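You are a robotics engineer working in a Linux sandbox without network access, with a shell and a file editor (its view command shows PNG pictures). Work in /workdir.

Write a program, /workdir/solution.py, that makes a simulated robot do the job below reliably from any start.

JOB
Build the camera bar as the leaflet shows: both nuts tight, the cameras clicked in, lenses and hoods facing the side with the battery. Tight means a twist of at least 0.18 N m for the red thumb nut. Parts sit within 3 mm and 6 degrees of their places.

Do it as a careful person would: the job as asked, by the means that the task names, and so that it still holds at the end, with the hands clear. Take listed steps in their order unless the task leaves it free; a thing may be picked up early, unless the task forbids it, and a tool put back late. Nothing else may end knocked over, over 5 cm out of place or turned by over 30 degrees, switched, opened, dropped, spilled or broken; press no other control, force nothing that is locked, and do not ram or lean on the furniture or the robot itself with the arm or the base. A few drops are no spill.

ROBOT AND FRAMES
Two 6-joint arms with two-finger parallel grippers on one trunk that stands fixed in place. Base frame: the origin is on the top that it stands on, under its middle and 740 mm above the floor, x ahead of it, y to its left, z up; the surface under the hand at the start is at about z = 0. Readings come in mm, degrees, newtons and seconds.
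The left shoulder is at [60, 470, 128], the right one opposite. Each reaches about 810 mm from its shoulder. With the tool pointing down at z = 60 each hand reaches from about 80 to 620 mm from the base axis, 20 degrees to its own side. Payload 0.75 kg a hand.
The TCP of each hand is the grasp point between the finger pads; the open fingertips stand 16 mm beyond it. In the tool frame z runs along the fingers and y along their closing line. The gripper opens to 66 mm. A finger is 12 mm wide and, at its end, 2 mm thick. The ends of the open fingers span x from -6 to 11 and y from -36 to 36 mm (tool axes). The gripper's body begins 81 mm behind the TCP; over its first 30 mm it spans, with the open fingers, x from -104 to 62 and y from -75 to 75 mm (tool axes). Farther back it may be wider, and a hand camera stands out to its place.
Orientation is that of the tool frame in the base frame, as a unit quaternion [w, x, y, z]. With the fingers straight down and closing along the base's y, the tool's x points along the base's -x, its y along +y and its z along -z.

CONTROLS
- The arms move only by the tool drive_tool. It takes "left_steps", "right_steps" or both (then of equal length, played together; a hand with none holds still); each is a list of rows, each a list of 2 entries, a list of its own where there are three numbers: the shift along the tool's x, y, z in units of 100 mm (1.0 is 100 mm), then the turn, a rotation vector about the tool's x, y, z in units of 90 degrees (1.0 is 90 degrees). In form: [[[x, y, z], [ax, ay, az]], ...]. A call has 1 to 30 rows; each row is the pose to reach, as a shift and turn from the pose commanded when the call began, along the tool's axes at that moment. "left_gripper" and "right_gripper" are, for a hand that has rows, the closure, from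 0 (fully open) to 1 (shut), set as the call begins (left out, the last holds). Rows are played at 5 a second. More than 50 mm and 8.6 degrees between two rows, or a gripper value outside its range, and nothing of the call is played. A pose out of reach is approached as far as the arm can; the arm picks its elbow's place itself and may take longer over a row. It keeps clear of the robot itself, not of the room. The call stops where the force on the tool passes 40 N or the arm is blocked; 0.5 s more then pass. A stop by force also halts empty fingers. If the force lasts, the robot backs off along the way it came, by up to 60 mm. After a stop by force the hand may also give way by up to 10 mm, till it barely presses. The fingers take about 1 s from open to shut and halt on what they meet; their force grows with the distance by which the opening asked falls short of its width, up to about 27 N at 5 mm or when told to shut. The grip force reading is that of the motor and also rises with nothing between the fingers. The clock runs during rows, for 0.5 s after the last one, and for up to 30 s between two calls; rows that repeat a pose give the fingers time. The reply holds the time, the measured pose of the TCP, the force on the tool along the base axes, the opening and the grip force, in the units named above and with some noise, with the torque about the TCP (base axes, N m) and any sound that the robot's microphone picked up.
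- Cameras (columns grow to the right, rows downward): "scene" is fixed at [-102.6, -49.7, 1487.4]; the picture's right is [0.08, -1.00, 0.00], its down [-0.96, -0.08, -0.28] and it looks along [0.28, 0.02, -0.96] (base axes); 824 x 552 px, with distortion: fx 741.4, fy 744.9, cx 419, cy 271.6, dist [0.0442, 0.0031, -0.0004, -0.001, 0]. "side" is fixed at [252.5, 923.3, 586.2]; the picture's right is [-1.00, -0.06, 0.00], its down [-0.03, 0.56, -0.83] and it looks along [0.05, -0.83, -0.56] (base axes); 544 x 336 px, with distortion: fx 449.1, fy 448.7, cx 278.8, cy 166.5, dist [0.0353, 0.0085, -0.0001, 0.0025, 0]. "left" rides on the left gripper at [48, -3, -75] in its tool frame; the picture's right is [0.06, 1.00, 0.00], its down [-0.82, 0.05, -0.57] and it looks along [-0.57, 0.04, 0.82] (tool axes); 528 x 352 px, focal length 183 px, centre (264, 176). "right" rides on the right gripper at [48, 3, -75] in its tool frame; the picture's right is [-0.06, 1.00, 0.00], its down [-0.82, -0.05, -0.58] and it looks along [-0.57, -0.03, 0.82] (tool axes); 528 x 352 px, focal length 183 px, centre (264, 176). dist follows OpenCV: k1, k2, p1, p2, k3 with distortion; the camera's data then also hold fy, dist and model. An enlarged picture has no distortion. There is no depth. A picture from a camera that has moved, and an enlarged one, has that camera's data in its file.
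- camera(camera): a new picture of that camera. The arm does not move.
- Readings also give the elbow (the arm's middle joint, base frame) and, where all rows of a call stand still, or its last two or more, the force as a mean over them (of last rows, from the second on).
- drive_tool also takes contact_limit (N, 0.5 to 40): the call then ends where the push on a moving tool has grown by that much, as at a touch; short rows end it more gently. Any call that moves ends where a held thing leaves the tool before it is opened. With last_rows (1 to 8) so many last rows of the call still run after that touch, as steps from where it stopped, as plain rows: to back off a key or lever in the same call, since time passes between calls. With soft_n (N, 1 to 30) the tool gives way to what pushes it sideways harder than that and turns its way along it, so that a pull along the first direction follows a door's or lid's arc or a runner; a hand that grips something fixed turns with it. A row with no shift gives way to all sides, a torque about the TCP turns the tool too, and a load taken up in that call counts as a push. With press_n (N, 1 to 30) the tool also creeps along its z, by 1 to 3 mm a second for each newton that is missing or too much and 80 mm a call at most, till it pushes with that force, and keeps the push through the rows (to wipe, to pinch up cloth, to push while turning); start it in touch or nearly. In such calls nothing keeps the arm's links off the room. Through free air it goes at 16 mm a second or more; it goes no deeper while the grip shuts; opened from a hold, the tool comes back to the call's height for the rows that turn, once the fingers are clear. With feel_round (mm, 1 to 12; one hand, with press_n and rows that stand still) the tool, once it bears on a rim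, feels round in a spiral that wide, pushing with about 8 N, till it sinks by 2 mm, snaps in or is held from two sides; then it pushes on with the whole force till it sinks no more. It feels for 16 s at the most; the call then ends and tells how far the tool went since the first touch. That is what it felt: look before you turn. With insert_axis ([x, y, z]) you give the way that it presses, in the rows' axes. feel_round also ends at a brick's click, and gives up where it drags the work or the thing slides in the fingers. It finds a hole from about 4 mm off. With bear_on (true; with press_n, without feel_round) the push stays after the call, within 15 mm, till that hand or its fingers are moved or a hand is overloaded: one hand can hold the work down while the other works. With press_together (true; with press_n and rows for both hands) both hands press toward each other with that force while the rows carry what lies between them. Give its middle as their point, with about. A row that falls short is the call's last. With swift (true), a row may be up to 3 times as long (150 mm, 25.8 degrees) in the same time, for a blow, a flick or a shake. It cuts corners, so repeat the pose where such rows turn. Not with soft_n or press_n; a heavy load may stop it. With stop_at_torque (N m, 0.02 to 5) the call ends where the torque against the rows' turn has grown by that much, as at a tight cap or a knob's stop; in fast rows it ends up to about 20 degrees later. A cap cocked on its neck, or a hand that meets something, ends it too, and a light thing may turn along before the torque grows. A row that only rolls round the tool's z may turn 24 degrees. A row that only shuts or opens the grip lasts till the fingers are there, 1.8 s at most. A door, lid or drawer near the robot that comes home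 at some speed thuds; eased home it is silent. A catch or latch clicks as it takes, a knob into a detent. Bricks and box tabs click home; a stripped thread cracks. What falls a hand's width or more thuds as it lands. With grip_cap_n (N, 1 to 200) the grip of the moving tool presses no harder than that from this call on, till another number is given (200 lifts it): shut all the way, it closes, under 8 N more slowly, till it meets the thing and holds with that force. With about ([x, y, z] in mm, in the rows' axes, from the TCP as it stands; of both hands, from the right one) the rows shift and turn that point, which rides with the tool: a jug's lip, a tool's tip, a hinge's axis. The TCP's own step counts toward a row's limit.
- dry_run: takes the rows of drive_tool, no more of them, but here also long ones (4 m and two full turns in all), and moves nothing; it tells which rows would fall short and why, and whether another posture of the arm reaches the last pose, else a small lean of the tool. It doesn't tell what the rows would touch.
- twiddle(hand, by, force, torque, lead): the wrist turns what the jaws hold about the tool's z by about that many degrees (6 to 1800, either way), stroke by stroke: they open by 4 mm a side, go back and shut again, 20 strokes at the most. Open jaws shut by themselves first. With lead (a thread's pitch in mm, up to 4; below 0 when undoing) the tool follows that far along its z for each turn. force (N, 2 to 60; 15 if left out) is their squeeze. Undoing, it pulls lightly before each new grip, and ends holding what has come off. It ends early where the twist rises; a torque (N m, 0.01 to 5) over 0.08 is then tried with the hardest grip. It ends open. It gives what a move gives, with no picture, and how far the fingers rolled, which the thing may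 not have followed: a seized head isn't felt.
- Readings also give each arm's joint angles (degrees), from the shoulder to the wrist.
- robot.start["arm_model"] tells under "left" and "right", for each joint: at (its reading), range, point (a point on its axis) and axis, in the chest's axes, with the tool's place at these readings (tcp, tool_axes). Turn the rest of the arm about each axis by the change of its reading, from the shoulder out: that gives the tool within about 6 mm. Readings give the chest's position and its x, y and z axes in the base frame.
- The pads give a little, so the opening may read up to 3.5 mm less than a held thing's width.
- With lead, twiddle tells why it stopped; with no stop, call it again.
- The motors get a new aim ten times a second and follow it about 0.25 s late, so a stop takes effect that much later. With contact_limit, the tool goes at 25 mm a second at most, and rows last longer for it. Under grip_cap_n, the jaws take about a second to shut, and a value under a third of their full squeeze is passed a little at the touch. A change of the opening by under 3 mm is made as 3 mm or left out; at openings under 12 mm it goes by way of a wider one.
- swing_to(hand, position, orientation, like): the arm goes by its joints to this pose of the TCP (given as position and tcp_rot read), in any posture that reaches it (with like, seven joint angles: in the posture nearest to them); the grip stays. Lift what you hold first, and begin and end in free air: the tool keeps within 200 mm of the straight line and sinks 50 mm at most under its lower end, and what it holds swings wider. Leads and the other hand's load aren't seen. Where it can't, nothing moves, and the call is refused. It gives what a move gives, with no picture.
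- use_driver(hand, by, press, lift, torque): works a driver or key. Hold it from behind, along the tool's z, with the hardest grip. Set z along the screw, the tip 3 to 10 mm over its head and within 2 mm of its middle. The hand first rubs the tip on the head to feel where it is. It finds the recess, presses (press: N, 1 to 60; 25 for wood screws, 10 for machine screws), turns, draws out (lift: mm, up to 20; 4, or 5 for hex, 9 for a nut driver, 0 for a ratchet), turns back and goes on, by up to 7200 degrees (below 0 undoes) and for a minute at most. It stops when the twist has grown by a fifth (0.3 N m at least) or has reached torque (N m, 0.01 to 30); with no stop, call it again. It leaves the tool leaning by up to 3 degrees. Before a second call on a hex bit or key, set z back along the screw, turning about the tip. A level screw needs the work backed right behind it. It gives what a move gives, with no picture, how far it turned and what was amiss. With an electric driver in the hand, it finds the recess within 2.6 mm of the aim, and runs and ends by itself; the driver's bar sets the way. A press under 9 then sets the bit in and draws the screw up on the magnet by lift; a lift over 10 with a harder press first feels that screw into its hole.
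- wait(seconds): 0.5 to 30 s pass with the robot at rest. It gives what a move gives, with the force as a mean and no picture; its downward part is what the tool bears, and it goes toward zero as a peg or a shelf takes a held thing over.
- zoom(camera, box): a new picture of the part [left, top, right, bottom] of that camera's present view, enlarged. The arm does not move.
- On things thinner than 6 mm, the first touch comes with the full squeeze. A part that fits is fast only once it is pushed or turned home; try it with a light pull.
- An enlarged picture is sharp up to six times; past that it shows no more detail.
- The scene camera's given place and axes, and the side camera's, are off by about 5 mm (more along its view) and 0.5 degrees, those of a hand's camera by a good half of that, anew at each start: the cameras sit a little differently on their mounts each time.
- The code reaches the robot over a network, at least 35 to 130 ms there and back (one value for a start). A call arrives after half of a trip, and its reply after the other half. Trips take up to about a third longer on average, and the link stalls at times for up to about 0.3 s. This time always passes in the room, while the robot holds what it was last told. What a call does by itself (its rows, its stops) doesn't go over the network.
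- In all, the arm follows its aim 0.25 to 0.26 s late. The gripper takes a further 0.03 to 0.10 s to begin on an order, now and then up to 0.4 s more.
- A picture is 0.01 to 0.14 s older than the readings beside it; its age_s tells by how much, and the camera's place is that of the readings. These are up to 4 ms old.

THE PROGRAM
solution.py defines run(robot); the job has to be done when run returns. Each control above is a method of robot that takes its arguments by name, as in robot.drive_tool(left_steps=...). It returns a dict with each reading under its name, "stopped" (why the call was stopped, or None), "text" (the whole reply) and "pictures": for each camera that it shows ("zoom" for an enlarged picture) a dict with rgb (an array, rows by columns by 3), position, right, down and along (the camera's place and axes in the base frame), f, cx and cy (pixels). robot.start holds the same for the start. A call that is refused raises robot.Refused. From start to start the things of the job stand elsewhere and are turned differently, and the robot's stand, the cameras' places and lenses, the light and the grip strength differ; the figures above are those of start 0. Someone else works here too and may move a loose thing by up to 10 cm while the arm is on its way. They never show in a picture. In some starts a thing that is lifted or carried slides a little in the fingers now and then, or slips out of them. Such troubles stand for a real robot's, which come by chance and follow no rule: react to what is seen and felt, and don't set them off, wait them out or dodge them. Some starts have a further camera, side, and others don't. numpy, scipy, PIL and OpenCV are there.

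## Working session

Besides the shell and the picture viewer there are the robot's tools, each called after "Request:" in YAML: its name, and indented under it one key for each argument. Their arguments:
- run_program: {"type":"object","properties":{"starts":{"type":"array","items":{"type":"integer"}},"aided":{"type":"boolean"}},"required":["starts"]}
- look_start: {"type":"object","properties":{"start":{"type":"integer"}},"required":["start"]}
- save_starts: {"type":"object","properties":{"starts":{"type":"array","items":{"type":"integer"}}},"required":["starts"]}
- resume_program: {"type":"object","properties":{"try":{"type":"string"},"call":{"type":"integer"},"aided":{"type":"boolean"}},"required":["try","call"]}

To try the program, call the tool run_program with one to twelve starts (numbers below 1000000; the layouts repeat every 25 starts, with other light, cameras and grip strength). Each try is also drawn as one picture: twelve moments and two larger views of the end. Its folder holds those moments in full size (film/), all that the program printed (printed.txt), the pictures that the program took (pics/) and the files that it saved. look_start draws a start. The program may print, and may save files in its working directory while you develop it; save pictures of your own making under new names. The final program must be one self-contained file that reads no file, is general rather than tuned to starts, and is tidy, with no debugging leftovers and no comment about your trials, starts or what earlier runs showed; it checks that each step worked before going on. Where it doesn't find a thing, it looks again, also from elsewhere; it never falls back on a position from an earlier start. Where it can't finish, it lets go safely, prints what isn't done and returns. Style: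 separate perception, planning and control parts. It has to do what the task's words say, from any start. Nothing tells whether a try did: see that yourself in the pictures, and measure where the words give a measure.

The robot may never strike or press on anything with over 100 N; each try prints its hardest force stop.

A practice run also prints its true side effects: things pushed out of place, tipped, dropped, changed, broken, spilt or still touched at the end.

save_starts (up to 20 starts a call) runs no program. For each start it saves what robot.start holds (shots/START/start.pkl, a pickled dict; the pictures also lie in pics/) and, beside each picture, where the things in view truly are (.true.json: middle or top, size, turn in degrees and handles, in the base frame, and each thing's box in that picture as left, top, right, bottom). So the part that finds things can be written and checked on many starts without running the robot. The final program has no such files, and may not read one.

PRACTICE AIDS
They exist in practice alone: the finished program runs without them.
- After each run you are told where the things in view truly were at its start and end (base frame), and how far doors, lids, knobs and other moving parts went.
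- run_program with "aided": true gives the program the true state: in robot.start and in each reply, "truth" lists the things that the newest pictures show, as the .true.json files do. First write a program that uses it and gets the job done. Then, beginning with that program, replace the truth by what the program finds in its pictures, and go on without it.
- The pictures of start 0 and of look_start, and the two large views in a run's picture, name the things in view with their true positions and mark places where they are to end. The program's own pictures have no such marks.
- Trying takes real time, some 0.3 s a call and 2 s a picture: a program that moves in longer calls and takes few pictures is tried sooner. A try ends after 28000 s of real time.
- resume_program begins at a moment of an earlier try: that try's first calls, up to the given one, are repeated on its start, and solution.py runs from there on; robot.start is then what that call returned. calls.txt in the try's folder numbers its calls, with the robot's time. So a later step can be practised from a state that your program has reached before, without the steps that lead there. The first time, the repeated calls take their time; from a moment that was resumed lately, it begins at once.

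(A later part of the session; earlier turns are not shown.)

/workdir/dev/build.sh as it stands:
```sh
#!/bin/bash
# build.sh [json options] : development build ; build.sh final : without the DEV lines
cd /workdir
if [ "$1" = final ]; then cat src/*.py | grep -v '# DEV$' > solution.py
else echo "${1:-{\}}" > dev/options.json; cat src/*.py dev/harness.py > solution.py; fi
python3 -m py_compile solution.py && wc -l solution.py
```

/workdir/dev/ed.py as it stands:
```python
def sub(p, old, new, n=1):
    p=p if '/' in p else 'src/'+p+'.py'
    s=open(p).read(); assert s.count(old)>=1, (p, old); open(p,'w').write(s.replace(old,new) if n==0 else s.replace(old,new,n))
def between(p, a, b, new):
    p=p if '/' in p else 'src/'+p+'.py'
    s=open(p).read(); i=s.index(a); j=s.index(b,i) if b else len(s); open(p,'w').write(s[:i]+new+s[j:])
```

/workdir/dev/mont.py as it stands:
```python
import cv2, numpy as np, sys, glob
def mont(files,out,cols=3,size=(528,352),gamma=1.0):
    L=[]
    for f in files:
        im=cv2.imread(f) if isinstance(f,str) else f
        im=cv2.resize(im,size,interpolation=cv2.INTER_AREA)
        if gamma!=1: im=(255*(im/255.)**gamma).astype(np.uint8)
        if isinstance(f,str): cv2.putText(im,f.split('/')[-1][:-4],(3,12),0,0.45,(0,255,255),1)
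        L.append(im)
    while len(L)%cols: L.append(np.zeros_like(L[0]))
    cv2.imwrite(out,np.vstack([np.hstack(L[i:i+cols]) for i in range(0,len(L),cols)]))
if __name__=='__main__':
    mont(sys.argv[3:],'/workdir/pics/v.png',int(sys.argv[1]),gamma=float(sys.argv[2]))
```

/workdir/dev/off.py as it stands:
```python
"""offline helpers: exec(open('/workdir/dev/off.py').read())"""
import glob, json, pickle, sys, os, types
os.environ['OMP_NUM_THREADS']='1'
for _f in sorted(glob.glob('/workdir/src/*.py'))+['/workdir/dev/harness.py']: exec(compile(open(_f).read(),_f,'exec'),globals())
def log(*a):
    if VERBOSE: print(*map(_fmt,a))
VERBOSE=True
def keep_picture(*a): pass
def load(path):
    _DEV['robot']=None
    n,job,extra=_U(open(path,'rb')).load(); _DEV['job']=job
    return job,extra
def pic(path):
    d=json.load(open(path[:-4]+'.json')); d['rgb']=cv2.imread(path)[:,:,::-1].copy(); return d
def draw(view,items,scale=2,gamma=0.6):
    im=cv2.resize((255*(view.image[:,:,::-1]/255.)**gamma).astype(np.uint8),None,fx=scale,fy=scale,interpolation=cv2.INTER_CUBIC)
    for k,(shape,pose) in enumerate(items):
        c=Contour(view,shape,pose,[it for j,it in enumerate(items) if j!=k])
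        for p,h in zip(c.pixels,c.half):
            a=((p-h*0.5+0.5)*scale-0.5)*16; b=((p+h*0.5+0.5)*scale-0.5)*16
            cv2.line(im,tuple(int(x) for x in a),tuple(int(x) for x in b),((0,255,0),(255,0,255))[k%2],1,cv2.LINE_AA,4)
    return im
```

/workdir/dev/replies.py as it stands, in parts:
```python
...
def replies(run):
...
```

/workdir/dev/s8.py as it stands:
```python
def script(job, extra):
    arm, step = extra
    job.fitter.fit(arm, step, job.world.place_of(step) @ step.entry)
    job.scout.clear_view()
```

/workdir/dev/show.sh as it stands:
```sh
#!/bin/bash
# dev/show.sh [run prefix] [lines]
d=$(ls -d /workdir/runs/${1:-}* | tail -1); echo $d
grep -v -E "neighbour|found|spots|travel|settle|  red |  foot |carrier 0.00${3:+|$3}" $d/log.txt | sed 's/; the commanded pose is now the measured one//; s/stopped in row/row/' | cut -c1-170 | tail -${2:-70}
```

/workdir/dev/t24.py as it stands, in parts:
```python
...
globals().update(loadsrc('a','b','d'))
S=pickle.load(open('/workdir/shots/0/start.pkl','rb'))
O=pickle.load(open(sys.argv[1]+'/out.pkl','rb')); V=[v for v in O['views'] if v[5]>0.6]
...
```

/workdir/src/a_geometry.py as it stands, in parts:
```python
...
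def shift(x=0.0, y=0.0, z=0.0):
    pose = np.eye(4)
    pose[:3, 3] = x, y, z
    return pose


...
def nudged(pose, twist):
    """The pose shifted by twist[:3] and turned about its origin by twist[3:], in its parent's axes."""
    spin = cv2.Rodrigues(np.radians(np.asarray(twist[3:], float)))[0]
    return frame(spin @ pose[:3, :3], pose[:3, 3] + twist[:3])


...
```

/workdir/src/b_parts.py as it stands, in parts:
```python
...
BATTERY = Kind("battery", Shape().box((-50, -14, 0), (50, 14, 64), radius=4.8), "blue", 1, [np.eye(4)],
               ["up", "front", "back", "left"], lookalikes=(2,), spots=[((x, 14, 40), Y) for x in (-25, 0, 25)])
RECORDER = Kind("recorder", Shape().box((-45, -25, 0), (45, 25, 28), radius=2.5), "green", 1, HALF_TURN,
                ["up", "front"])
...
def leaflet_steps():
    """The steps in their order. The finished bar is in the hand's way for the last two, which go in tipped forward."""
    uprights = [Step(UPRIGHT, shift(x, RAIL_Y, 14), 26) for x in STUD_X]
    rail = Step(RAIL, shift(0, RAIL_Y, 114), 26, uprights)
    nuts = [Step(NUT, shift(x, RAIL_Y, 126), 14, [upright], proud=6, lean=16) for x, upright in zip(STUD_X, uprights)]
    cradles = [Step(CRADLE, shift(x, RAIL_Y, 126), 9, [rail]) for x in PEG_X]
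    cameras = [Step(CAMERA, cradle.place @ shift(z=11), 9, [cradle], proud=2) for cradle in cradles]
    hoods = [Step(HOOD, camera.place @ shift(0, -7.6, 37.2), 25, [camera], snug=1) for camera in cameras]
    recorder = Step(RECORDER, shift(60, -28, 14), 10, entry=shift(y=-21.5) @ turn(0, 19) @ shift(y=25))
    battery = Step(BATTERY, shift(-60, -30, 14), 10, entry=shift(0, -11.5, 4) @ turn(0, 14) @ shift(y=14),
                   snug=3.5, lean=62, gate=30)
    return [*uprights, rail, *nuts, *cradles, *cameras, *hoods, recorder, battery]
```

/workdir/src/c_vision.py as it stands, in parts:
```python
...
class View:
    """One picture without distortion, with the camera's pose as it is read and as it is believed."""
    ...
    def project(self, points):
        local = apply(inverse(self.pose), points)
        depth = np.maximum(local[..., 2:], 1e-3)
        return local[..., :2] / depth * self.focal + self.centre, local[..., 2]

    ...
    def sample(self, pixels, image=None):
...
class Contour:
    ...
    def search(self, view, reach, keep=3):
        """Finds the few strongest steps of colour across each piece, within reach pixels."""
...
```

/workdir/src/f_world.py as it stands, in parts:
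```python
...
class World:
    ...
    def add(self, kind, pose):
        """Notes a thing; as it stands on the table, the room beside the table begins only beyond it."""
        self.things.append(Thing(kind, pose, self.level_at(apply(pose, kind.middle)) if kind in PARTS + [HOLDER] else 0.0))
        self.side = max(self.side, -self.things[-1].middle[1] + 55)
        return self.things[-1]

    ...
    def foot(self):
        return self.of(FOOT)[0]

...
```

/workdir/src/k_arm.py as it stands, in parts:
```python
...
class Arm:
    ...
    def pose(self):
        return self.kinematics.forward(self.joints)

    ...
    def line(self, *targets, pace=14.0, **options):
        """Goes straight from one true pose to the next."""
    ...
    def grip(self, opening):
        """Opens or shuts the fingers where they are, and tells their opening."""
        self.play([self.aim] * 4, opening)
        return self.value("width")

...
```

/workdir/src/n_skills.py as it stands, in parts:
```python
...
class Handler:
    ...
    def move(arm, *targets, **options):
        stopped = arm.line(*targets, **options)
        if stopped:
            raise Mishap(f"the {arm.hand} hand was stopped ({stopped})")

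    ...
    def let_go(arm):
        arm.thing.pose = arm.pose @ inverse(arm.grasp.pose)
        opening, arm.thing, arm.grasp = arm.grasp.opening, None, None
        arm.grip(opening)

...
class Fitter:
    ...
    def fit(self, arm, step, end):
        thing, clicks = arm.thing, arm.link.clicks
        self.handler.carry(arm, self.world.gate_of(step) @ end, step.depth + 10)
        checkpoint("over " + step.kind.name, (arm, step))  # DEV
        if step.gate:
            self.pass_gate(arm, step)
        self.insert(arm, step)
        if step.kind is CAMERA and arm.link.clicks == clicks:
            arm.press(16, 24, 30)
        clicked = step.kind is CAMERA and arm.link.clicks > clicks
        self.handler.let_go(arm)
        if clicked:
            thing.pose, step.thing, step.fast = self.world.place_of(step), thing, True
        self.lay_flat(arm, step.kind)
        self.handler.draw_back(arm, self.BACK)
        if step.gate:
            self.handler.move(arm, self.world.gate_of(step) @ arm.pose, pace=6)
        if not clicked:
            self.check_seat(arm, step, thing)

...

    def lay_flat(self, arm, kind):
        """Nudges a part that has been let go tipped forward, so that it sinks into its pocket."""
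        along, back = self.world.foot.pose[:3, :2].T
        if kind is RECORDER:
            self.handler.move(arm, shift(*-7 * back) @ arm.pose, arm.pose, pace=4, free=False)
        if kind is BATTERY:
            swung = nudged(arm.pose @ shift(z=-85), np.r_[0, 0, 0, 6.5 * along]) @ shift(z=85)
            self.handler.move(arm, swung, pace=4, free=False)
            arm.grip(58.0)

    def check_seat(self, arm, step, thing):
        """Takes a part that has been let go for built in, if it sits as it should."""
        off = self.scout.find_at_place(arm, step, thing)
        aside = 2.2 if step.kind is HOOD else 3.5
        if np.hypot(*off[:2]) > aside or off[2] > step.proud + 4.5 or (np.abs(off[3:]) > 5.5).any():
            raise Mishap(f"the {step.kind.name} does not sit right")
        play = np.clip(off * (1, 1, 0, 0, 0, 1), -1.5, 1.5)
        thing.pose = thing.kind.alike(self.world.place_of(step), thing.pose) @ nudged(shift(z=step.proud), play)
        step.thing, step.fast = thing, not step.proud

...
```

Request:
resume_program:
  try: "028_start3"
  call: 908

```text
start 3: the program ran to its end; ended at 1901 s after 35 calls; force stops 0; side effects: none; picture: runs/029_start3/film.png
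truly, at the start (base frame, mm): camera bar foot middle [316.0, -76.0, 20.0], turned -172.0 degrees; upright middle [390.0, 365.0, 67.0], turned -90.0 degrees; upright middle [390.0, 300.0, 67.0], turned -90.0 degrees; camera rail middle [462.0, 265.0, 15.0], turned -90.0 degrees; camera cradle middle [126.0, 46.0, 10.0], turned -82.0 degrees; sun hood middle [163.0, -299.0, 14.0], turned 107.0 degrees; camera cradle middle [435.0, -457.0, 14.0], turned -168.0 degrees; sun hood middle [365.0, -345.0, 18.0], turned -90.0 degrees; camera cradle middle [73.0, -250.0, 10.0], turned -146.0 degrees; sun hood middle [271.0, -358.0, 18.0], turned 166.0 degrees; bar battery middle [287.0, 370.0, 36.0], turned -106.0 degrees; green recorder middle [256.0, 204.0, 18.0], turned -92.0 degrees; red thumb nut middle [355.0, 213.0, 12.0], turned -161.0 degrees; red thumb nut middle [214.0, 452.0, 8.0], turned -39.0 degrees; bar camera middle [560.0, -419.0, 14.0], turned -134.0 degrees; bar camera middle [454.0, -309.0, 18.0], turned -21.0 degrees
truly, at the end (base frame, mm): camera bar foot middle [316.0, -76.0, 20.0], turned -172.0 degrees; upright middle [266.0, -120.0, 77.0], turned -174.0 degrees; upright middle [377.0, -104.0, 77.0], turned 96.0 degrees; camera rail middle [322.0, -112.0, 124.0], turned 9.0 degrees; camera cradle middle [431.0, -95.0, 136.0], turned 8.0 degrees; sun hood middle [213.0, -121.0, 189.0], turned -172.0 degrees; camera cradle middle [214.0, -128.0, 136.0], turned 8.0 degrees; sun hood middle [430.0, -88.0, 189.0], turned -173.0 degrees; camera cradle middle [322.0, -112.0, 136.0], turned 9.0 degrees; sun hood middle [321.0, -104.0, 189.0], turned -172.0 degrees; bar battery middle [370.0, -33.0, 50.0], turned -82.0 degrees; green recorder middle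 [253.0, -57.0, 28.0], turned -172.0 degrees; red thumb nut middle [377.0, -104.0, 133.0], turned 84.0 degrees; red thumb nut middle [266.0, -120.0, 133.0], turned 7.0 degrees; bar camera middle [431.0, -95.0, 168.0], turned -172.0 degrees; bar camera middle [322.0, -112.0, 168.0], turned -171.0 degrees
Not done: the battery does not sit right
```

```bash
cd /workdir && dev/show.sh 029 40 'refine|review'
```

```text
/workdir/runs/029_start3
 910 == checkpoint over battery sim 1854 s, real 25 s, cpu 0 s
 912   held 0.85 54.23 [0.35 -0.24 0.25 -0 0.24 0.14]
 912   build 0.81 206.22 [0.19 -0.86 0.59 0.17 0.47 -0.03]
 919   held 0.85 54.43 [-0.06 0 0.04 0.02 -0.06 0.02]
 919   build 0.79 213.41 [-0.43 1.09 1.02 0.44 0.18 -0.27]
 925   gate [4.68 -12]
 928   held 0.85 56.23 [-0.22 0.02 0.19 0.03 -0.21 -0.1]
 928   build 0.73 169.19 [0.11 -0.48 -0.26 0.02 0.03 0.41]
 928   line up 1.90 0.61
 932   landed [0 0] [0.11 0.94 -9.5] [2.6 -2.8 1.2]
 936   held 0.85 58.39 [-0.07 -0.03 0.04 0 -0.05 0.05]
 936   build 0.81 153.20 [-0.19 -0.25 -0.52 -0.48 -0.28 -0.05]
 936   down [-0.25 0.06 -2.01 0.16 0.24 -0.04] [10.5 -18.6 0.7]
 943   build 0.74 256.50 [0.55 -0.35 -0.44 -0 -0.19 0.07]
 943   seat 0.81 40.90 [0.77 1.15 5.04 12.65 -0.33 -0.2]
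 943 NOT DONE the battery does not sit right
```

```bash
cd /workdir && export OMP_NUM_THREADS=1 && python3 - <<'E'
import re,numpy as np
from scipy.spatial.transform import Rotation as R
L=open('runs/029_start3/replies.txt').read().split('\n')
c,s=np.cos(np.radians(-172)),np.sin(np.radians(-172)); F=np.array([[c,-s,0],[s,c,0],[0,0,1]])
for a,b in zip(L[::2],L[1::2]):
    if 'left_position' in b and int(a.split()[0])>928:
        g=lambda k: np.array(eval(re.search(k+r': (\[[^\]]*\]|[-\d.]+)',b).group(1)))
        q=g('left_tcp_rot'); M=F.T@R.from_quat(np.roll(q,-1)).as_matrix()
        print(a[:60], (F.T@(g('left_position')-(311.5,-76,0))).round(1), np.degrees(np.arcsin(M[1,2])).round(1), (F.T@g('left_wrist_force')).round(1), g('left_width'), g('left_finger_force'))
E
python3 dev/mont.py 2 1 runs/029_start3/dbg/0936_aim.jpg runs/029_start3/dbg/0943_seat.jpg
```

```text
929 drive_tool {}  [-58.7 -36.   96. ] 15.6 [-1.5 -0.1 -4.3] 27.6 32.4
930 drive_tool {}  [-58.7 -38.4  97. ] 15.0 [-2.   5.  -3.1] 27.6 32.1
931 drive_tool {}  [-58.4 -36.8  97.4] 15.4 [-1.   2.4 -3.8] 27.6 32.0
932 drive_tool {}  [-59.3 -37.9  81.9] 15.3 [-2.2  3.1  1.2] 27.6 32.0
933 drive_tool {}  [-58.7 -37.8  79.8] 15.5 [-10.2  20.9  -3.2] 27.6 32.3
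934 drive_tool {}  [-58.6 -37.9  78.7] 15.8 [-7.8 19.9  0.7] 27.6 31.6
937 drive_tool {'left_gripper': 0.43939393939393945}  [-58.8 -40.8  75.7] 15.1 [-4.2  8.1 -1.2] 37.5 0.2
938 drive_tool {}  [-58.5 -32.6  70.6] 20.9 [-5.5 11.8 -0.6] 37.5 0.0
939 drive_tool {'left_gripper': 0.12121212121212122}  [-58.4 -32.8  71. ] 21.0 [-4.4  9.  -1.6] 57.5 0.0
940 drive_tool {}  [-58.8 -45.6  94.4] 20.0 [-3.6  7.3 -1.5] 57.5 0.1
941 drive_tool {}  [-57.  -76.   90.3] 19.9 [-5.1  9.7  0.1] 57.5 0.1
```

View /workdir/pics/v.png

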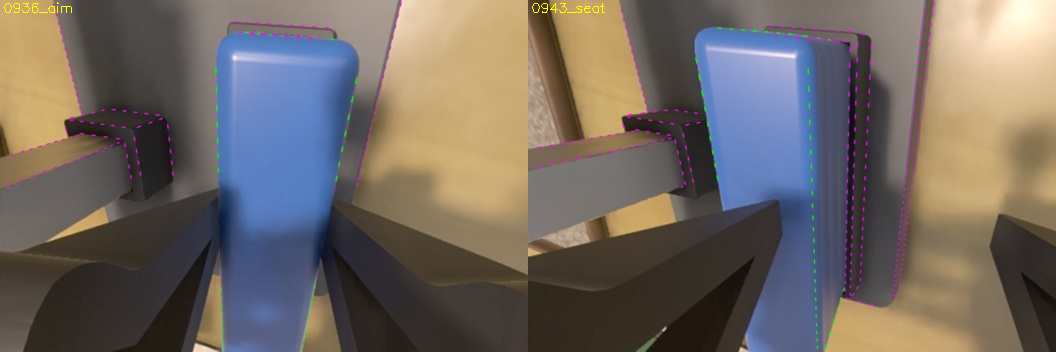

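```bash
cd /workdir && export OMP_NUM_THREADS=1 && cat > /tmp/e.py <<'E'
exec(open('dev/ed.py').read())
sub('b_parts', "snug=3.5", "snug=2.5")
sub('n_skills', """        self.handler.let_go(arm)
        if clicked:""", """        held = arm.pose
        self.handler.let_go(arm)
        if clicked:""")
sub('n_skills', "self.lay_flat(arm, step.kind)", "self.lay_flat(arm, step.kind, held)")
between('n_skills', "    def lay_flat(", "    def check_seat(", '''    def lay_flat(self, arm, kind, held):
        """Nudges a part that was tipped forward in the hand at the pose held, so that it sinks into its pocket."""
        along, back = self.world.foot.pose[:3, :2].T
        if kind is RECORDER:
            self.handler.move(arm, shift(*-7 * back) @ held, held, pace=4, free=False)
        if kind is BATTERY:
            swung = nudged(held @ shift(z=-85), np.r_[0, 0, 0, 7.5 * along]) @ shift(z=85)
            self.handler.move(arm, swung, pace=4, free=False)
            arm.grip(58.0)

''')
E
python3 /tmp/e.py; dev/build.sh '{"resume":"/workdir/runs/028_start3/state/908.pkl","script":"/workdir/dev/s8.py"}'
```

```text
2686 solution.py
```

Request:
resume_program:
  try: "028_start3"
  call: 908

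```text
start 3: the program ran to its end; ended at 1905 s after 36 calls; force stops 0; side effects: none; picture: runs/030_start3/film.png
truly, at the start (base frame, mm): camera bar foot middle [316.0, -76.0, 20.0], turned -172.0 degrees; upright middle [390.0, 365.0, 67.0], turned -90.0 degrees; upright middle [390.0, 300.0, 67.0], turned -90.0 degrees; camera rail middle [462.0, 265.0, 15.0], turned -90.0 degrees; camera cradle middle [126.0, 46.0, 10.0], turned -82.0 degrees; sun hood middle [163.0, -299.0, 14.0], turned 107.0 degrees; camera cradle middle [435.0, -457.0, 14.0], turned -168.0 degrees; sun hood middle [365.0, -345.0, 18.0], turned -90.0 degrees; camera cradle middle [73.0, -250.0, 10.0], turned -146.0 degrees; sun hood middle [271.0, -358.0, 18.0], turned 166.0 degrees; bar battery middle [287.0, 370.0, 36.0], turned -106.0 degrees; green recorder middle [256.0, 204.0, 18.0], turned -92.0 degrees; red thumb nut middle [355.0, 213.0, 12.0], turned -161.0 degrees; red thumb nut middle [214.0, 452.0, 8.0], turned -39.0 degrees; bar camera middle [560.0, -419.0, 14.0], turned -134.0 degrees; bar camera middle [454.0, -309.0, 18.0], turned -21.0 degrees
truly, at the end (base frame, mm): camera bar foot middle [316.0, -76.0, 20.0], turned -172.0 degrees; upright middle [266.0, -120.0, 77.0], turned -174.0 degrees; upright middle [377.0, -104.0, 77.0], turned 96.0 degrees; camera rail middle [322.0, -112.0, 124.0], turned 9.0 degrees; camera cradle middle [431.0, -95.0, 136.0], turned 9.0 degrees; sun hood middle [213.0, -121.0, 189.0], turned -172.0 degrees; camera cradle middle [214.0, -128.0, 136.0], turned 8.0 degrees; sun hood middle [430.0, -88.0, 189.0], turned -172.0 degrees; camera cradle middle [322.0, -112.0, 136.0], turned 9.0 degrees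; sun hood middle [321.0, -104.0, 189.0], turned -172.0 degrees; bar battery middle [371.0, -38.0, 46.0], turned -82.0 degrees; green recorder middle [253.0, -57.0, 28.0], turned -172.0 degrees; red thumb nut middle [377.0, -104.0, 133.0], turned 84.0 degrees; red thumb nut middle [266.0, -120.0, 133.0], turned 7.0 degrees; bar camera middle [431.0, -95.0, 168.0], turned -171.0 degrees; bar camera middle [322.0, -112.0, 168.0], turned -171.0 degrees
```

```bash
cd /workdir && dev/show.sh 030 8 'refine|review'
```

```text
/workdir/runs/030_start3
 925   build 0.74 173.33 [-0.11 -0.65 -0.59 0.05 0.08 0.47]
 925   line up 0.80 0.50
 932   landed [0 0] [0.35 1.15 -6.11] [8.3 -11 -2.7]
 936   held 0.85 57.57 [-0.01 -0.05 0.11 0.04 -0.01 0.01]
 936   build 0.82 156.14 [0.28 -0.15 0.24 0.01 0.03 -0.09]
 936   down [-0.31 0.63 -0.15 -0.15 -0.35 -0.03] [8.2 -14.4 -0.2]
 943   build 0.77 304.15 [0.04 0.34 0.15 -0.07 -0.17 -0.14]
 943   seat 0.83 48.75 [0.47 -0.94 0.56 -0.19 0.11 -0.25]
```

```bash
cd /workdir && cp -r src dev/src_030 && dev/build.sh '{"pictures":true}'
```

```text
2686 solution.py
```

Request:
run_program:
  starts: [0,1,2,4,5,6]

```text
start 0: the program ran to its end; ended at 225 s after 113 calls; force stops 0; side effects: pressed on wallx+ with the arm or base; picture: runs/031_start0/film.png
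truly, at the start (base frame, mm): camera bar foot middle [366.0, -39.0, 20.0], turned 3.0 degrees; upright middle [390.0, 415.0, 67.0], turned -90.0 degrees; upright middle [390.0, 350.0, 67.0], turned -90.0 degrees; camera rail middle [462.0, 315.0, 15.0], turned -90.0 degrees; camera cradle middle [155.0, -170.0, 10.0], turned -108.0 degrees; sun hood middle [443.0, -368.0, 18.0], turned 163.0 degrees; camera cradle middle [178.0, 39.0, 10.0], turned 30.0 degrees; sun hood middle [365.0, -295.0, 18.0], turned -90.0 degrees; camera cradle middle [261.0, -346.0, 14.0], turned -54.0 degrees; sun hood middle [397.0, -213.0, 18.0], turned 68.0 degrees; bar battery middle [294.0, 369.0, 36.0], turned -87.0 degrees; green recorder middle [54.0, 295.0, 14.0], turned -101.0 degrees; red thumb nut middle [352.0, 271.0, 12.0], turned 79.0 degrees; red thumb nut middle [240.0, 237.0, 12.0], turned -105.0 degrees; bar camera middle [580.0, -296.0, 14.0], turned -4.0 degrees; bar camera middle [187.0, -322.0, 14.0], turned 164.0 degrees
truly, at the end (base frame, mm): camera bar foot middle [366.0, -39.0, 20.0], turned 3.0 degrees; upright middle [390.0, 415.0, 67.0], turned -90.0 degrees; upright middle [390.0, 350.0, 67.0], turned -90.0 degrees; camera rail middle [462.0, 315.0, 15.0], turned -90.0 degrees; camera cradle middle [155.0, -170.0, 10.0], turned -108.0 degrees; sun hood middle [443.0, -368.0, 18.0], turned 163.0 degrees; camera cradle middle [178.0, 39.0, 10.0], turned 30.0 degrees; sun hood middle [365.0, -295.0, 18.0], turned -90.0 degrees; camera cradle middle [261.0, -346.0, 14.0], turned -54.0 degrees; sun hood middle [397.0, -213.0, 18.0], turned 68.0 degrees; bar battery middle [294.0, 369.0, 36.0], turned -87.0 degrees; green recorder middle [54.0, 295.0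, 14.0], turned -101.0 degrees; red thumb nut middle [352.0, 271.0, 12.0], turned 79.0 degrees; red thumb nut middle [240.0, 237.0, 12.0], turned -105.0 degrees; bar camera middle [580.0, -296.0, 14.0], turned -4.0 degrees; bar camera middle [187.0, -322.0, 14.0], turned 164.0 degrees
Mishap: the right arm was stopped on its way (stopped in row 12 (right hand): the arm was blocked (upper arm on something outside); the commanded pose is now the measured one).
Mishap: the right arm was stopped on its way (stopped in row 2 (right hand): the arm was blocked (upper arm on something outside); the commanded pose is now the measured one).
Mishap: the right arm was stopped on its way (stopped in row 2 (right hand): the arm was blocked (upper arm on something outside); the commanded pose is now the measured one).
Mishap: the right arm was stopped on its way (stopped in row 2 (right hand): the arm was blocked (upper arm on something outside); the commanded pose is now the measured one).
Mishap: the right arm was stopped on its way (stopped in row 2 (right hand): the arm was blocked (upper arm on something outside); the commanded pose is now the measured one).
Mishap: the right arm was stopped on its way (stopped in row 2 (right hand): the arm was blocked (upper arm on something outside); the commanded pose is now the measured one).
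Mishap: the right arm was stopped on its way (stopped in row 2 (right hand): the arm was blocked (upper arm on something outside); the commanded pose is now the measured one).
Not done: no try has worked

start 1: the program ran to its end; ended at 212 s after 122 calls; force stops 0; side effects: none; picture: runs/031_start1/film.png
truly, at the start (base frame, mm): camera bar foot middle [280.0, 21.0, 20.0], turned -88.0 degrees; upright middle [340.0, 415.0, 67.0], turned -90.0 degrees; upright middle [340.0, 350.0, 67.0], turned -90.0 degrees; camera rail middle [412.0, 315.0, 15.0], turned -90.0 degrees; camera cradle middle [396.0, -383.0, 14.0], turned -68.0 degrees; sun hood middle [408.0, 0.0, 14.0], turned -140.0 degrees; camera cradle middle [54.0, -187.0, 10.0], turned 61.0 degrees; sun hood middle [265.0, -296.0, 18.0], turned 121.0 degrees; camera cradle middle [491.0, -317.0, 10.0], turned 124.0 degrees; sun hood middle [225.0, -384.0, 18.0], turned 116.0 degrees; bar battery middle [362.0, 540.0, 32.0], turned -123.0 degrees; green recorder middle [238.0, 335.0, 18.0], turned 66.0 degrees; red thumb nut middle [337.0, 296.0, 12.0], turned 94.0 degrees; red thumb nut middle [155.0, 262.0, 8.0], turned 159.0 degrees; bar camera middle [329.0, -392.0, 18.0], turned -103.0 degrees; bar camera middle [595.0, -303.0, 14.0], turned 100.0 degrees
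truly, at the end (base frame, mm): camera bar foot middle [280.0, 21.0, 20.0], turned -88.0 degrees; upright middle [340.0, 415.0, 67.0], turned -90.0 degrees; upright middle [340.0, 350.0, 67.0], turned -90.0 degrees; camera rail middle [412.0, 315.0, 15.0], turned -90.0 degrees; camera cradle middle [396.0, -383.0, 14.0], turned -68.0 degrees; sun hood middle [408.0, 0.0, 14.0], turned -140.0 degrees; camera cradle middle [54.0, -187.0, 10.0], turned 61.0 degrees; sun hood middle [265.0, -296.0, 18.0], turned 121.0 degrees; camera cradle middle [491.0, -317.0, 10.0], turned 124.0 degrees; sun hood middle [225.0, -384.0, 18.0], turned 116.0 degrees; bar battery middle [362.0, 540.0, 32.0], turned -123.0 degrees; green recorder middle [238.0, 335.0, 18.0], turned 66.0 degrees; red thumb nut middle [337.0, 296.0, 12.0], turned 94.0 degrees; red thumb nut middle [155.0, 262.0, 8.0], turned 159.0 degrees; bar camera middle [329.0, -392.0, 18.0], turned -103.0 degrees; bar camera middle [595.0, -303.0, 14.0], turned 100.0 degrees
Mishap: the right arm was stopped on its way (stopped in row 12 (right hand): the arm was blocked (upper arm on something outside); the commanded pose is now the measured one).
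Mishap: the right arm was stopped on its way (stopped in row 4 (right hand): the arm was blocked (upper arm on something outside); the commanded pose is now the measured one).
Mishap: the right arm was stopped on its way (stopped in row 3 (right hand): the arm was blocked (upper arm on something outside); the commanded pose is now the measured one).
Mishap: the right arm was stopped on its way (stopped in row 3 (right hand): the arm was blocked (upper arm on something outside); the commanded pose is now the measured one).
Mishap: the right arm was stopped on its way (stopped in row 3 (right hand): the arm was blocked (upper arm on something outside); the commanded pose is now the measured one).
Mishap: the right arm was stopped on its way (stopped in row 3 (right hand): the arm was blocked (upper arm on something outside); the commanded pose is now the measured one).
Mishap: the right arm was stopped on its way (stopped in row 3 (right hand): the arm was blocked (upper arm on something outside); the commanded pose is now the measured one).
Not done: no try has worked

start 2: the program crashed; ended at 185 s after 105 calls; force stops 0; side effects: none; picture: runs/031_start2/film.png
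truly, at the start (base frame, mm): camera bar foot middle [356.0, -27.0, 20.0], turned -86.0 degrees; upright middle [390.0, 365.0, 67.0], turned -90.0 degrees; upright middle [390.0, 300.0, 67.0], turned -90.0 degrees; camera rail middle [462.0, 265.0, 15.0], turned -90.0 degrees; camera cradle middle [220.0, -47.0, 10.0], turned 176.0 degrees; sun hood middle [259.0, -357.0, 18.0], turned -102.0 degrees; camera cradle middle [268.0, -583.0, 10.0], turned 21.0 degrees; sun hood middle [339.0, -347.0, 18.0], turned 88.0 degrees; camera cradle middle [425.0, -250.0, 14.0], turned 96.0 degrees; sun hood middle [432.0, -441.0, 18.0], turned -69.0 degrees; bar battery middle [273.0, 296.0, 36.0], turned 129.0 degrees; green recorder middle [311.0, 176.0, 18.0], turned -50.0 degrees; red thumb nut middle [390.0, 225.0, 12.0], turned -90.0 degrees; red thumb nut middle [169.0, 304.0, 8.0], turned 71.0 degrees; bar camera middle [109.0, -27.0, 14.0], turned -149.0 degrees; bar camera middle [404.0, -543.0, 14.0], turned 111.0 degrees
truly, at the end (base frame, mm): camera bar foot middle [356.0, -27.0, 20.0], turned -86.0 degrees; upright middle [390.0, 365.0, 67.0], turned -90.0 degrees; upright middle [390.0, 300.0, 67.0], turned -90.0 degrees; camera rail middle [462.0, 265.0, 15.0], turned -90.0 degrees; camera cradle middle [220.0, -47.0, 10.0], turned 176.0 degrees; sun hood middle [259.0, -357.0, 18.0], turned -102.0 degrees; camera cradle middle [268.0, -583.0, 10.0], turned 21.0 degrees; sun hood middle [339.0, -347.0, 18.0], turned 88.0 degrees; camera cradle middle [425.0, -250.0, 14.0], turned 96.0 degrees; sun hood middle [432.0, -441.0, 18.0], turned -69.0 degrees; bar battery middle [273.0, 296.0, 36.0], turned 129.0 degrees; green recorder middle [311.0,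 176.0, 18.0], turned -50.0 degrees; red thumb nut middle [390.0, 225.0, 12.0], turned -90.0 degrees; red thumb nut middle [169.0, 304.0, 8.0], turned 71.0 degrees; bar camera middle [109.0, -27.0, 14.0], turned -149.0 degrees; bar camera middle [404.0, -543.0, 14.0], turned 111.0 degrees
rt.get("time", 1) < 0.5: return _run(robot)
                                                ~~~~^^^^^^^
  File "solution.py", line 2608, in run
    job.build()
    ~~~~~~~~~^^
  File "solution.py", line 2563, in build
    self.persist(self.look_round)
    ~~~~~~~~~~~~^^^^^^^^^^^^^^^^^
  File "solution.py", line 2587, in persist
    action()
    ~~~~~~^^
  File "solution.py", line 2570, in look_round
    self.scout.search([TRAY] + PARTS)
    ~~~~~~~~~~~~~~~~~^^^^^^^^^^^^^^^^
  File "solution.py", line 2002, in search
    if self.take_from(view, kinds, len(views) > 2):
       ~~~~~~~~~~~~~~^^^^^^^^^^^^^^^^^^^^^^^^^^^^^
  File "solution.py", line 2042, in take_from
    world, survey = self.world, Survey(view, self.world.level_at, self.world.doubted)
                                ~~~~~~^^^^^^^^^^^^^^^^^^^^^^^^^^^^^^^^^^^^^^^^^^^^^^^
  File "solution.py", line 1014, in __init__
    self.grey = np.median(top[top[:, 1] < np.percentile(top[:, 1], 35)], axis=0) - self.WOOD
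                                          ~~~~~~~~~~~~~^^^^^^^^^^^^^^^
    return _quantile_unchecked(
        a, q, axis, out, overwrite_input, method, keepdims, weights)
    return _ureduce(a,
                    func=_quantile_ureduce_func,
    ...<5 lines>...
                    overwrite_input=overwrite_input,
                    method=method)
    r = func(a, **kwargs)
    result = _quantile(arr,
                       quantiles=q,
    ...<2 lines>...
                       out=out,
                       weights=wgt)
    slices_having_nans = np.isnan(arr[-1, ...])
                                  ~~~^^^^^^^^^
IndexError: index -1 is out of bounds for axis 0 with size 0

start 4: the program crashed; ended at 275 s after 222 calls; force stops 0; side effects: none; picture: runs/031_start4/film.png
truly, at the start (base frame, mm): camera bar foot middle [291.0, -58.0, 20.0], turned -157.0 degrees; upright middle [350.0, 389.0, 67.0], turned -88.0 degrees; upright middle [353.0, 324.0, 67.0], turned -88.0 degrees; camera rail middle [426.0, 292.0, 15.0], turned -88.0 degrees; camera cradle middle [391.0, -574.0, 10.0], turned -86.0 degrees; sun hood middle [342.0, -235.0, 18.0], turned -72.0 degrees; camera cradle middle [534.0, -306.0, 10.0], turned 9.0 degrees; sun hood middle [358.0, -329.0, 18.0], turned -91.0 degrees; camera cradle middle [201.0, -566.0, 10.0], turned 52.0 degrees; sun hood middle [375.0, -426.0, 18.0], turned -54.0 degrees; bar battery middle [251.0, 308.0, 36.0], turned 92.0 degrees; green recorder middle [182.0, 108.0, 14.0], turned -22.0 degrees; red thumb nut middle [363.0, 273.0, 12.0], turned 2.0 degrees; red thumb nut middle [467.0, 63.0, 8.0], turned -68.0 degrees; bar camera middle [491.0, -555.0, 14.0], turned 164.0 degrees; bar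 camera middle [260.0, -345.0, 18.0], turned 66.0 degrees
truly, at the end (base frame, mm): camera bar foot middle [291.0, -58.0, 20.0], turned -157.0 degrees; upright middle [350.0, 389.0, 67.0], turned -88.0 degrees; upright middle [353.0, 324.0, 67.0], turned -88.0 degrees; camera rail middle [426.0, 292.0, 15.0], turned -88.0 degrees; camera cradle middle [391.0, -574.0, 10.0], turned -86.0 degrees; sun hood middle [342.0, -235.0, 18.0], turned -72.0 degrees; camera cradle middle [534.0, -306.0, 10.0], turned 9.0 degrees; sun hood middle [358.0, -329.0, 18.0], turned -91.0 degrees; camera cradle middle [201.0, -566.0, 10.0], turned 52.0 degrees; sun hood middle [375.0, -426.0, 18.0], turned -54.0 degrees; bar battery middle [251.0, 308.0, 36.0], turned 92.0 degrees; green recorder middle [182.0, 108.0, 14.0], turned -22.0 degrees; red thumb nut middle [363.0, 273.0, 12.0], turned 2.0 degrees; red thumb nut middle [467.0, 63.0, 8.0], turned -68.0 degrees; bar camera middle [491.0, -555.0, 14.0], turned 164.0 degrees; bar camera middle [260.0, -345.0, 18.0], turned 66.0 degrees
f robot.start.get("time", 1) < 0.5: return _run(robot)
                                                ~~~~^^^^^^^
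  File "solution.py", line 2608, in run
    job.build()
    ~~~~~~~~~^^
  File "solution.py", line 2565, in build
    self.persist(self.take_step)
    ~~~~~~~~~~~~^^^^^^^^^^^^^^^^
  File "solution.py", line 2586, in persist
    self.recover()
    ~~~~~~~~~~~~^^
  File "solution.py", line 2601, in recover
    self.scout.search(PARTS)
    ~~~~~~~~~~~~~~~~~^^^^^^^
  File "solution.py", line 2002, in search
    if self.take_from(view, kinds, len(views) > 2):
       ~~~~~~~~~~~~~~^^^^^^^^^^^^^^^^^^^^^^^^^^^^^
  File "solution.py", line 2042, in take_from
    world, survey = self.world, Survey(view, self.world.level_at, self.world.doubted)
                                ~~~~~~^^^^^^^^^^^^^^^^^^^^^^^^^^^^^^^^^^^^^^^^^^^^^^^
  File "solution.py", line 1014, in __init__
    self.grey = np.median(top[top[:, 1] < np.percentile(top[:, 1], 35)], axis=0) - self.WOOD
                                          ~~~~~~~~~~~~~^^^^^^^^^^^^^^^
    return _quantile_unchecked(
        a, q, axis, out, overwrite_input, method, keepdims, weights)
    return _ureduce(a,
                    func=_quantile_ureduce_func,
    ...<5 lines>...
                    overwrite_input=overwrite_input,
                    method=method)
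    r = func(a, **kwargs)
    result = _quantile(arr,
                       quantiles=q,
    ...<2 lines>...
                       out=out,
                       weights=wgt)
    slices_having_nans = np.isnan(arr[-1, ...])
                                  ~~~^^^^^^^^^
IndexError: index -1 is out of bounds for axis 0 with size 0

start 5: the program ran to its end; ended at 1946 s after 1133 calls; force stops 0; side effects: none; picture: runs/031_start5/film.png
truly, at the start (base frame, mm): camera bar foot middle [321.0, -50.0, 20.0], turned -93.0 degrees; upright middle [352.0, 346.0, 67.0], turned -88.0 degrees; upright middle [354.0, 281.0, 67.0], turned -88.0 degrees; camera rail middle [428.0, 249.0, 15.0], turned -88.0 degrees; camera cradle middle [186.0, -323.0, 10.0], turned -54.0 degrees; sun hood middle [183.0, -107.0, 14.0], turned 115.0 degrees; camera cradle middle [71.0, -199.0, 10.0], turned 81.0 degrees; sun hood middle [385.0, -347.0, 18.0], turned 3.0 degrees; camera cradle middle [396.0, -550.0, 10.0], turned -53.0 degrees; sun hood middle [304.0, -261.0, 18.0], turned 150.0 degrees; bar battery middle [253.0, 312.0, 36.0], turned 2.0 degrees; green recorder middle [290.0, 150.0, 18.0], turned -145.0 degrees; red thumb nut middle [321.0, 239.0, 12.0], turned 109.0 degrees; red thumb nut middle [440.0, -132.0, 8.0], turned 23.0 degrees; bar camera middle [455.0, -253.0, 35.0], turned -90.0 degrees; bar camera middle [456.0, -410.0, 18.0], turned 40.0 degrees
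truly, at the end (base frame, mm): camera bar foot middle [321.0, -50.0, 20.0], turned -93.0 degrees; upright middle [353.0, -108.0, 77.0], turned -95.0 degrees; upright middle [360.0, 3.0, 77.0], turned -94.0 degrees; camera rail middle [357.0, -52.0, 124.0], turned -93.0 degrees; camera cradle middle [352.0, -161.0, 136.0], turned -93.0 degrees; sun hood middle [354.0, 58.0, 189.0], turned -93.0 degrees; camera cradle middle [361.0, 59.0, 136.0], turned -93.0 degrees; sun hood middle [349.0, -51.0, 189.0], turned -94.0 degrees; camera cradle middle [356.0, -52.0, 136.0], turned 87.0 degrees; sun hood middle [344.0, -162.0, 189.0], turned -93.0 degrees; bar battery middle [294.0, 12.0, 46.0], turned -3.0 degrees; green recorder middle [289.0, -109.0, 28.0], turned 86.0 degrees; red thumb nut middle [360.0, 3.0, 133.0], turned -106.0 degrees; red thumb nut middle [353.0, -108.0, 133.0], turned 39.0 degrees; bar camera middle [361.0, 59.0, 168.0], turned -93.0 degrees; bar camera middle [352.0, -161.0, 168.0], turned -93.0 degrees
Mishap: the nut is not where the hand should have it.
Mishap: the fingers did not shut on the nut.
Mishap: the fingers did not shut on the nut.
Mishap: the fingers did not shut on the nut.
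Mishap: the fingers did not shut on the nut.

start 6: the program ran to its end; ended at 1560 s after 868 calls; force stops 0; side effects: none; picture: runs/031_start6/film.png
truly, at the start (base frame, mm): camera bar foot middle [289.0, 34.0, 20.0], turned -19.0 degrees; upright middle [390.0, 415.0, 67.0], turned -90.0 degrees; upright middle [390.0, 350.0, 67.0], turned -90.0 degrees; camera rail middle [462.0, 315.0, 15.0], turned -90.0 degrees; camera cradle middle [442.0, -388.0, 14.0], turned 81.0 degrees; sun hood middle [360.0, -215.0, 18.0], turned 116.0 degrees; camera cradle middle [87.0, -180.0, 10.0], turned 31.0 degrees; sun hood middle [365.0, -295.0, 18.0], turned -90.0 degrees; camera cradle middle [66.0, -280.0, 10.0], turned 92.0 degrees; sun hood middle [264.0, -349.0, 18.0], turned -155.0 degrees; bar battery middle [133.0, 305.0, 32.0], turned -40.0 degrees; green recorder middle [282.0, 269.0, 18.0], turned -141.0 degrees; red thumb nut middle [390.0, 275.0, 12.0], turned -90.0 degrees; red thumb nut middle [346.0, 425.0, 12.0], turned 64.0 degrees; bar camera middle [276.0, -193.0, 18.0], turned -177.0 degrees; bar camera middle [370.0, -114.0, 14.0], turned 91.0 degrees
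truly, at the end (base frame, mm): camera bar foot middle [289.0, 34.0, 20.0], turned -19.0 degrees; upright middle [353.0, 49.0, 77.0], turned 69.0 degrees; upright middle [248.0, 86.0, 77.0], turned 159.0 degrees; camera rail middle [300.0, 68.0, 124.0], turned -19.0 degrees; camera cradle middle [196.0, 103.0, 136.0], turned 161.0 degrees; sun hood middle [360.0, -215.0, 18.0], turned 116.0 degrees; camera cradle middle [300.0, 69.0, 136.0], turned -19.0 degrees; sun hood middle [365.0, -295.0, 18.0], turned -90.0 degrees; camera cradle middle [404.0, 33.0, 136.0], turned 161.0 degrees; sun hood middle [264.0, -349.0, 18.0], turned -155.0 degrees; bar battery middle [133.0, 305.0, 32.0], turned -40.0 degrees; green recorder middle [282.0, 269.0, 18.0], turned -141.0 degrees; red thumb nut middle [353.0, 49.0, 133.0], turned -161.0 degrees; red thumb nut middle [248.0, 86.0, 133.0], turned 56.0 degrees; bar camera middle [196.0, 103.0, 168.0], turned -19.0 degrees; bar camera middle [370.0, -114.0, 14.0], turned 91.0 degrees
Mishap: the cradle is not where it was.
Mishap: the foot is not where it was.
Mishap: the foot is not where it was.
Mishap: the right arm was stopped on its way (stopped in row 16 (right hand): the held thing left the tool; the commanded pose is now the measured one).
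Mishap: the right hand was stopped (stopped in row 9 (right hand): the held thing left the tool; the commanded pose is now the measured one).
Mishap: no camera can be taken.
Mishap: no camera can be taken.
Mishap: no camera can be taken.
Mishap: no camera can be taken.
Mishap: no camera can be taken.
Mishap: no camera can be taken.
Mishap: no camera can be taken.
Not done: no try has worked
```

```bash
cd /workdir; for s in 0 1; do echo "--- $s"; grep -v "neighbour\|  foot \|spots" runs/031_start$s/log.txt | grep -n -B3 -m1 "MISHAP" | cut -c1-200; grep -m1 "blocked" runs/031_start$s/replies.txt | grep -o 'right_position[^|]*\|right_elbow[^|]*\|right_joint angles[^|]*\|right joints[^|]*' ; done; for s in 2 4; do echo "--- $s"; grep -v "neighbour\|  foot \|spots\|travel" runs/031_start$s/log.txt | tail -8| cut -c1-200; done
```

```text
--- 0
45-  85   travel left [-40 -30 35 0 30 0] 2
46-  86   travel right [40 -30 35 0 30 0] 2
47-  87     ! drive_tool stopped in row 12 (right hand): the arm was blocked (upper arm on something outside); the commanded pose is now the measured one []
48:  87 MISHAP the right arm was stopped on its way (stopped in row 12 (right hand): the arm was blocked (upper arm on something outside); the commanded pose is now the measured one)
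right_position: [108.6, -449.1, 882.2] 
right_joint angles: [25.8, -28.8, 0.0, 34.8, -1.4, 28.7, 1.0] 
right_elbow: [-22.8, -509.9, 419.9] 
right joints allow a turn about the tool's z of: [170.0, -170.0] 
--- 1
45-  97   travel left [-40 -30 35 0 30 0] 2
46-  98   travel right [40 -30 35 0 30 0] 2
47-  99     ! drive_tool stopped in row 12 (right hand): the arm was blocked (upper arm on something outside); the commanded pose is now the measured one []
48:  99 MISHAP the right arm was stopped on its way (stopped in row 12 (right hand): the arm was blocked (upper arm on something outside); the commanded pose is now the measured one)
right_position: [115.2, -426.2, 879.2] 
right_joint angles: [27.4, -27.5, 0.0, 34.4, 7.7, 30.2, 0.1] 
right_elbow: [-16.0, -510.0, 422.1] 
right joints allow a turn about the tool's z of: [170.0, -170.0] 
--- 2
  86   found nut 1.08 [390.7 223.57 11.5] [-0 0 1]
  86   found cradle 1.00 [269.21 -583.93 10] [0 -0 1]
  86   found cradle 0.95 [220.79 -48.28 10.02] [0 -0 1]
  86   found camera 1.11 [552.6 -383.52 14] [-0 1 -0]
  86   found camera 1.10 [404.74 -543.67 14.01] [-0 1 -0]
  86   found upright 1.00 [391.24 298.32 67] [0 0 1]
  86   found upright 0.97 [391.28 363.43 67] [-0 -0 1]
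  86   found camera 0.89 [108.78 -28.85 14.01] [-0 1 -0]
--- 4
 200   review cradle 1.04
 200   review cradle 1.05
 200   review recorder 0.98
 200   review upright 0.99
 200   review hood 1.07
 200   review rail 1.03
 200   review nut 1.08
 200   review hood 1.08
```

View /workdir/runs/031_start0/film.png

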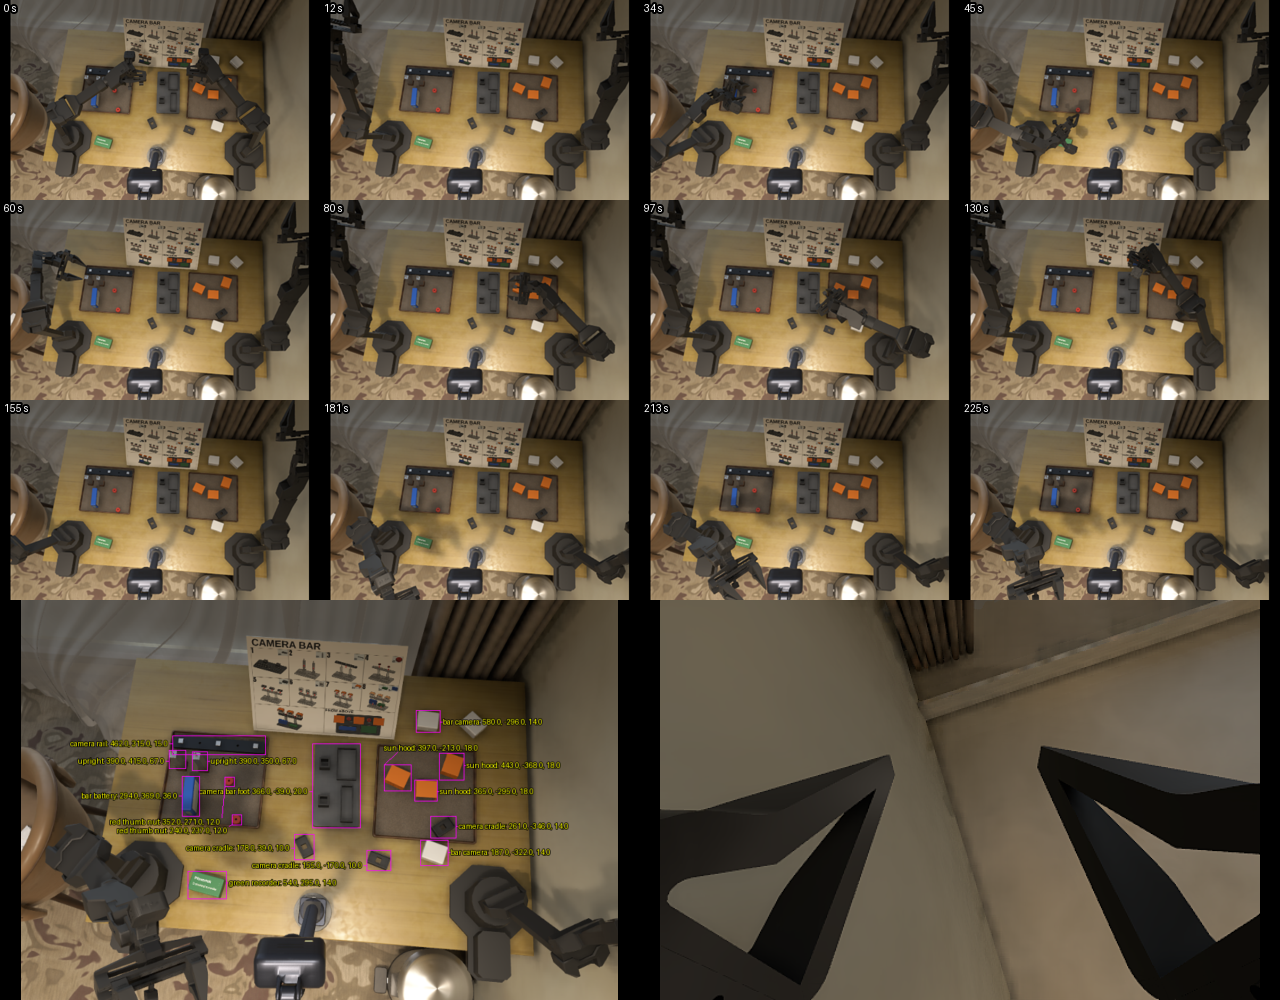

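```bash
cd /workdir && export OMP_NUM_THREADS=1 && ls shots | sort -n | tr '\n' ' '; cat > /tmp/t.py <<'E'
exec(open('/workdir/dev/off.py').read())
tiles=[]
seen=set()
for d in sorted(glob.glob('/workdir/shots/*'),key=lambda p:int(p.split('/')[-1])):
    s=int(d.split('/')[-1])
    if s%25 in seen: continue
    seen.add(s%25)
    st=pickle.load(open(d+'/start.pkl','rb')); v=View(st['pictures']['scene'])
    x,y=np.meshgrid(np.arange(800,-200,-2.5),np.arange(-420,-800,-2.5),indexing='ij')
    im=v.sample(v.project(np.dstack([x,y,0*x]))[0])[:,:,::-1]
    im=(255*(im/max(np.percentile(im,99),1))**0.6).clip(0,255).astype(np.uint8).copy()
    for yy in (-550,-600,-650,-700): cv2.line(im,(int((-420-yy)/2.5),0),(int((-420-yy)/2.5),14),(0,255,255),1); cv2.line(im,(int((-420-yy)/2.5),150),(int((-420-yy)/2.5),160),(0,255,255),1)
    cv2.putText(im,str(s),(2,395),0,0.6,(0,255,0),2); tiles.append(im)
    tr=json.load(open(glob.glob(d+'/**/*scene*.true.json',recursive=True)[0])); tr=tr.get('things',tr)
    print(s,min(t['centre'][1] for t in tr),max(t['centre'][1] for t in tr),min(t['centre'][0] for t in tr),max(t['centre'][0] for t in tr), st['pictures']['scene']['rgb'].mean().round())
while len(tiles)%7: tiles.append(0*tiles[0])
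cv2.imwrite('/workdir/pics/v.png',np.vstack([np.hstack(tiles[i:i+7]) for i in range(0,len(tiles),7)]))
E
python3 /tmp/t.py
```

```text
0 1 2 3 4 5 6 7 8 9 10 11 12 0 -368.0 415.0 54.0 580.0 86.0
1 -392.0 540.0 54.0 595.0 99.0
2 -583.0 365.0 109.0 462.0 109.0
3 -457.0 452.0 73.0 560.0 91.0
4 -574.0 389.0 182.0 534.0 98.0
5 -550.0 346.0 71.0 456.0 105.0
6 -388.0 425.0 66.0 462.0 115.0
7 -526.0 431.0 56.0 669.0 105.0
8 -516.0 536.0 119.0 423.0 90.0
9 -524.0 519.0 111.0 537.0 123.0
10 -422.0 365.0 50.0 596.0 97.0
11 -573.0 365.0 188.0 555.0 92.0
12 -486.0 429.0 78.0 592.0 87.0
```

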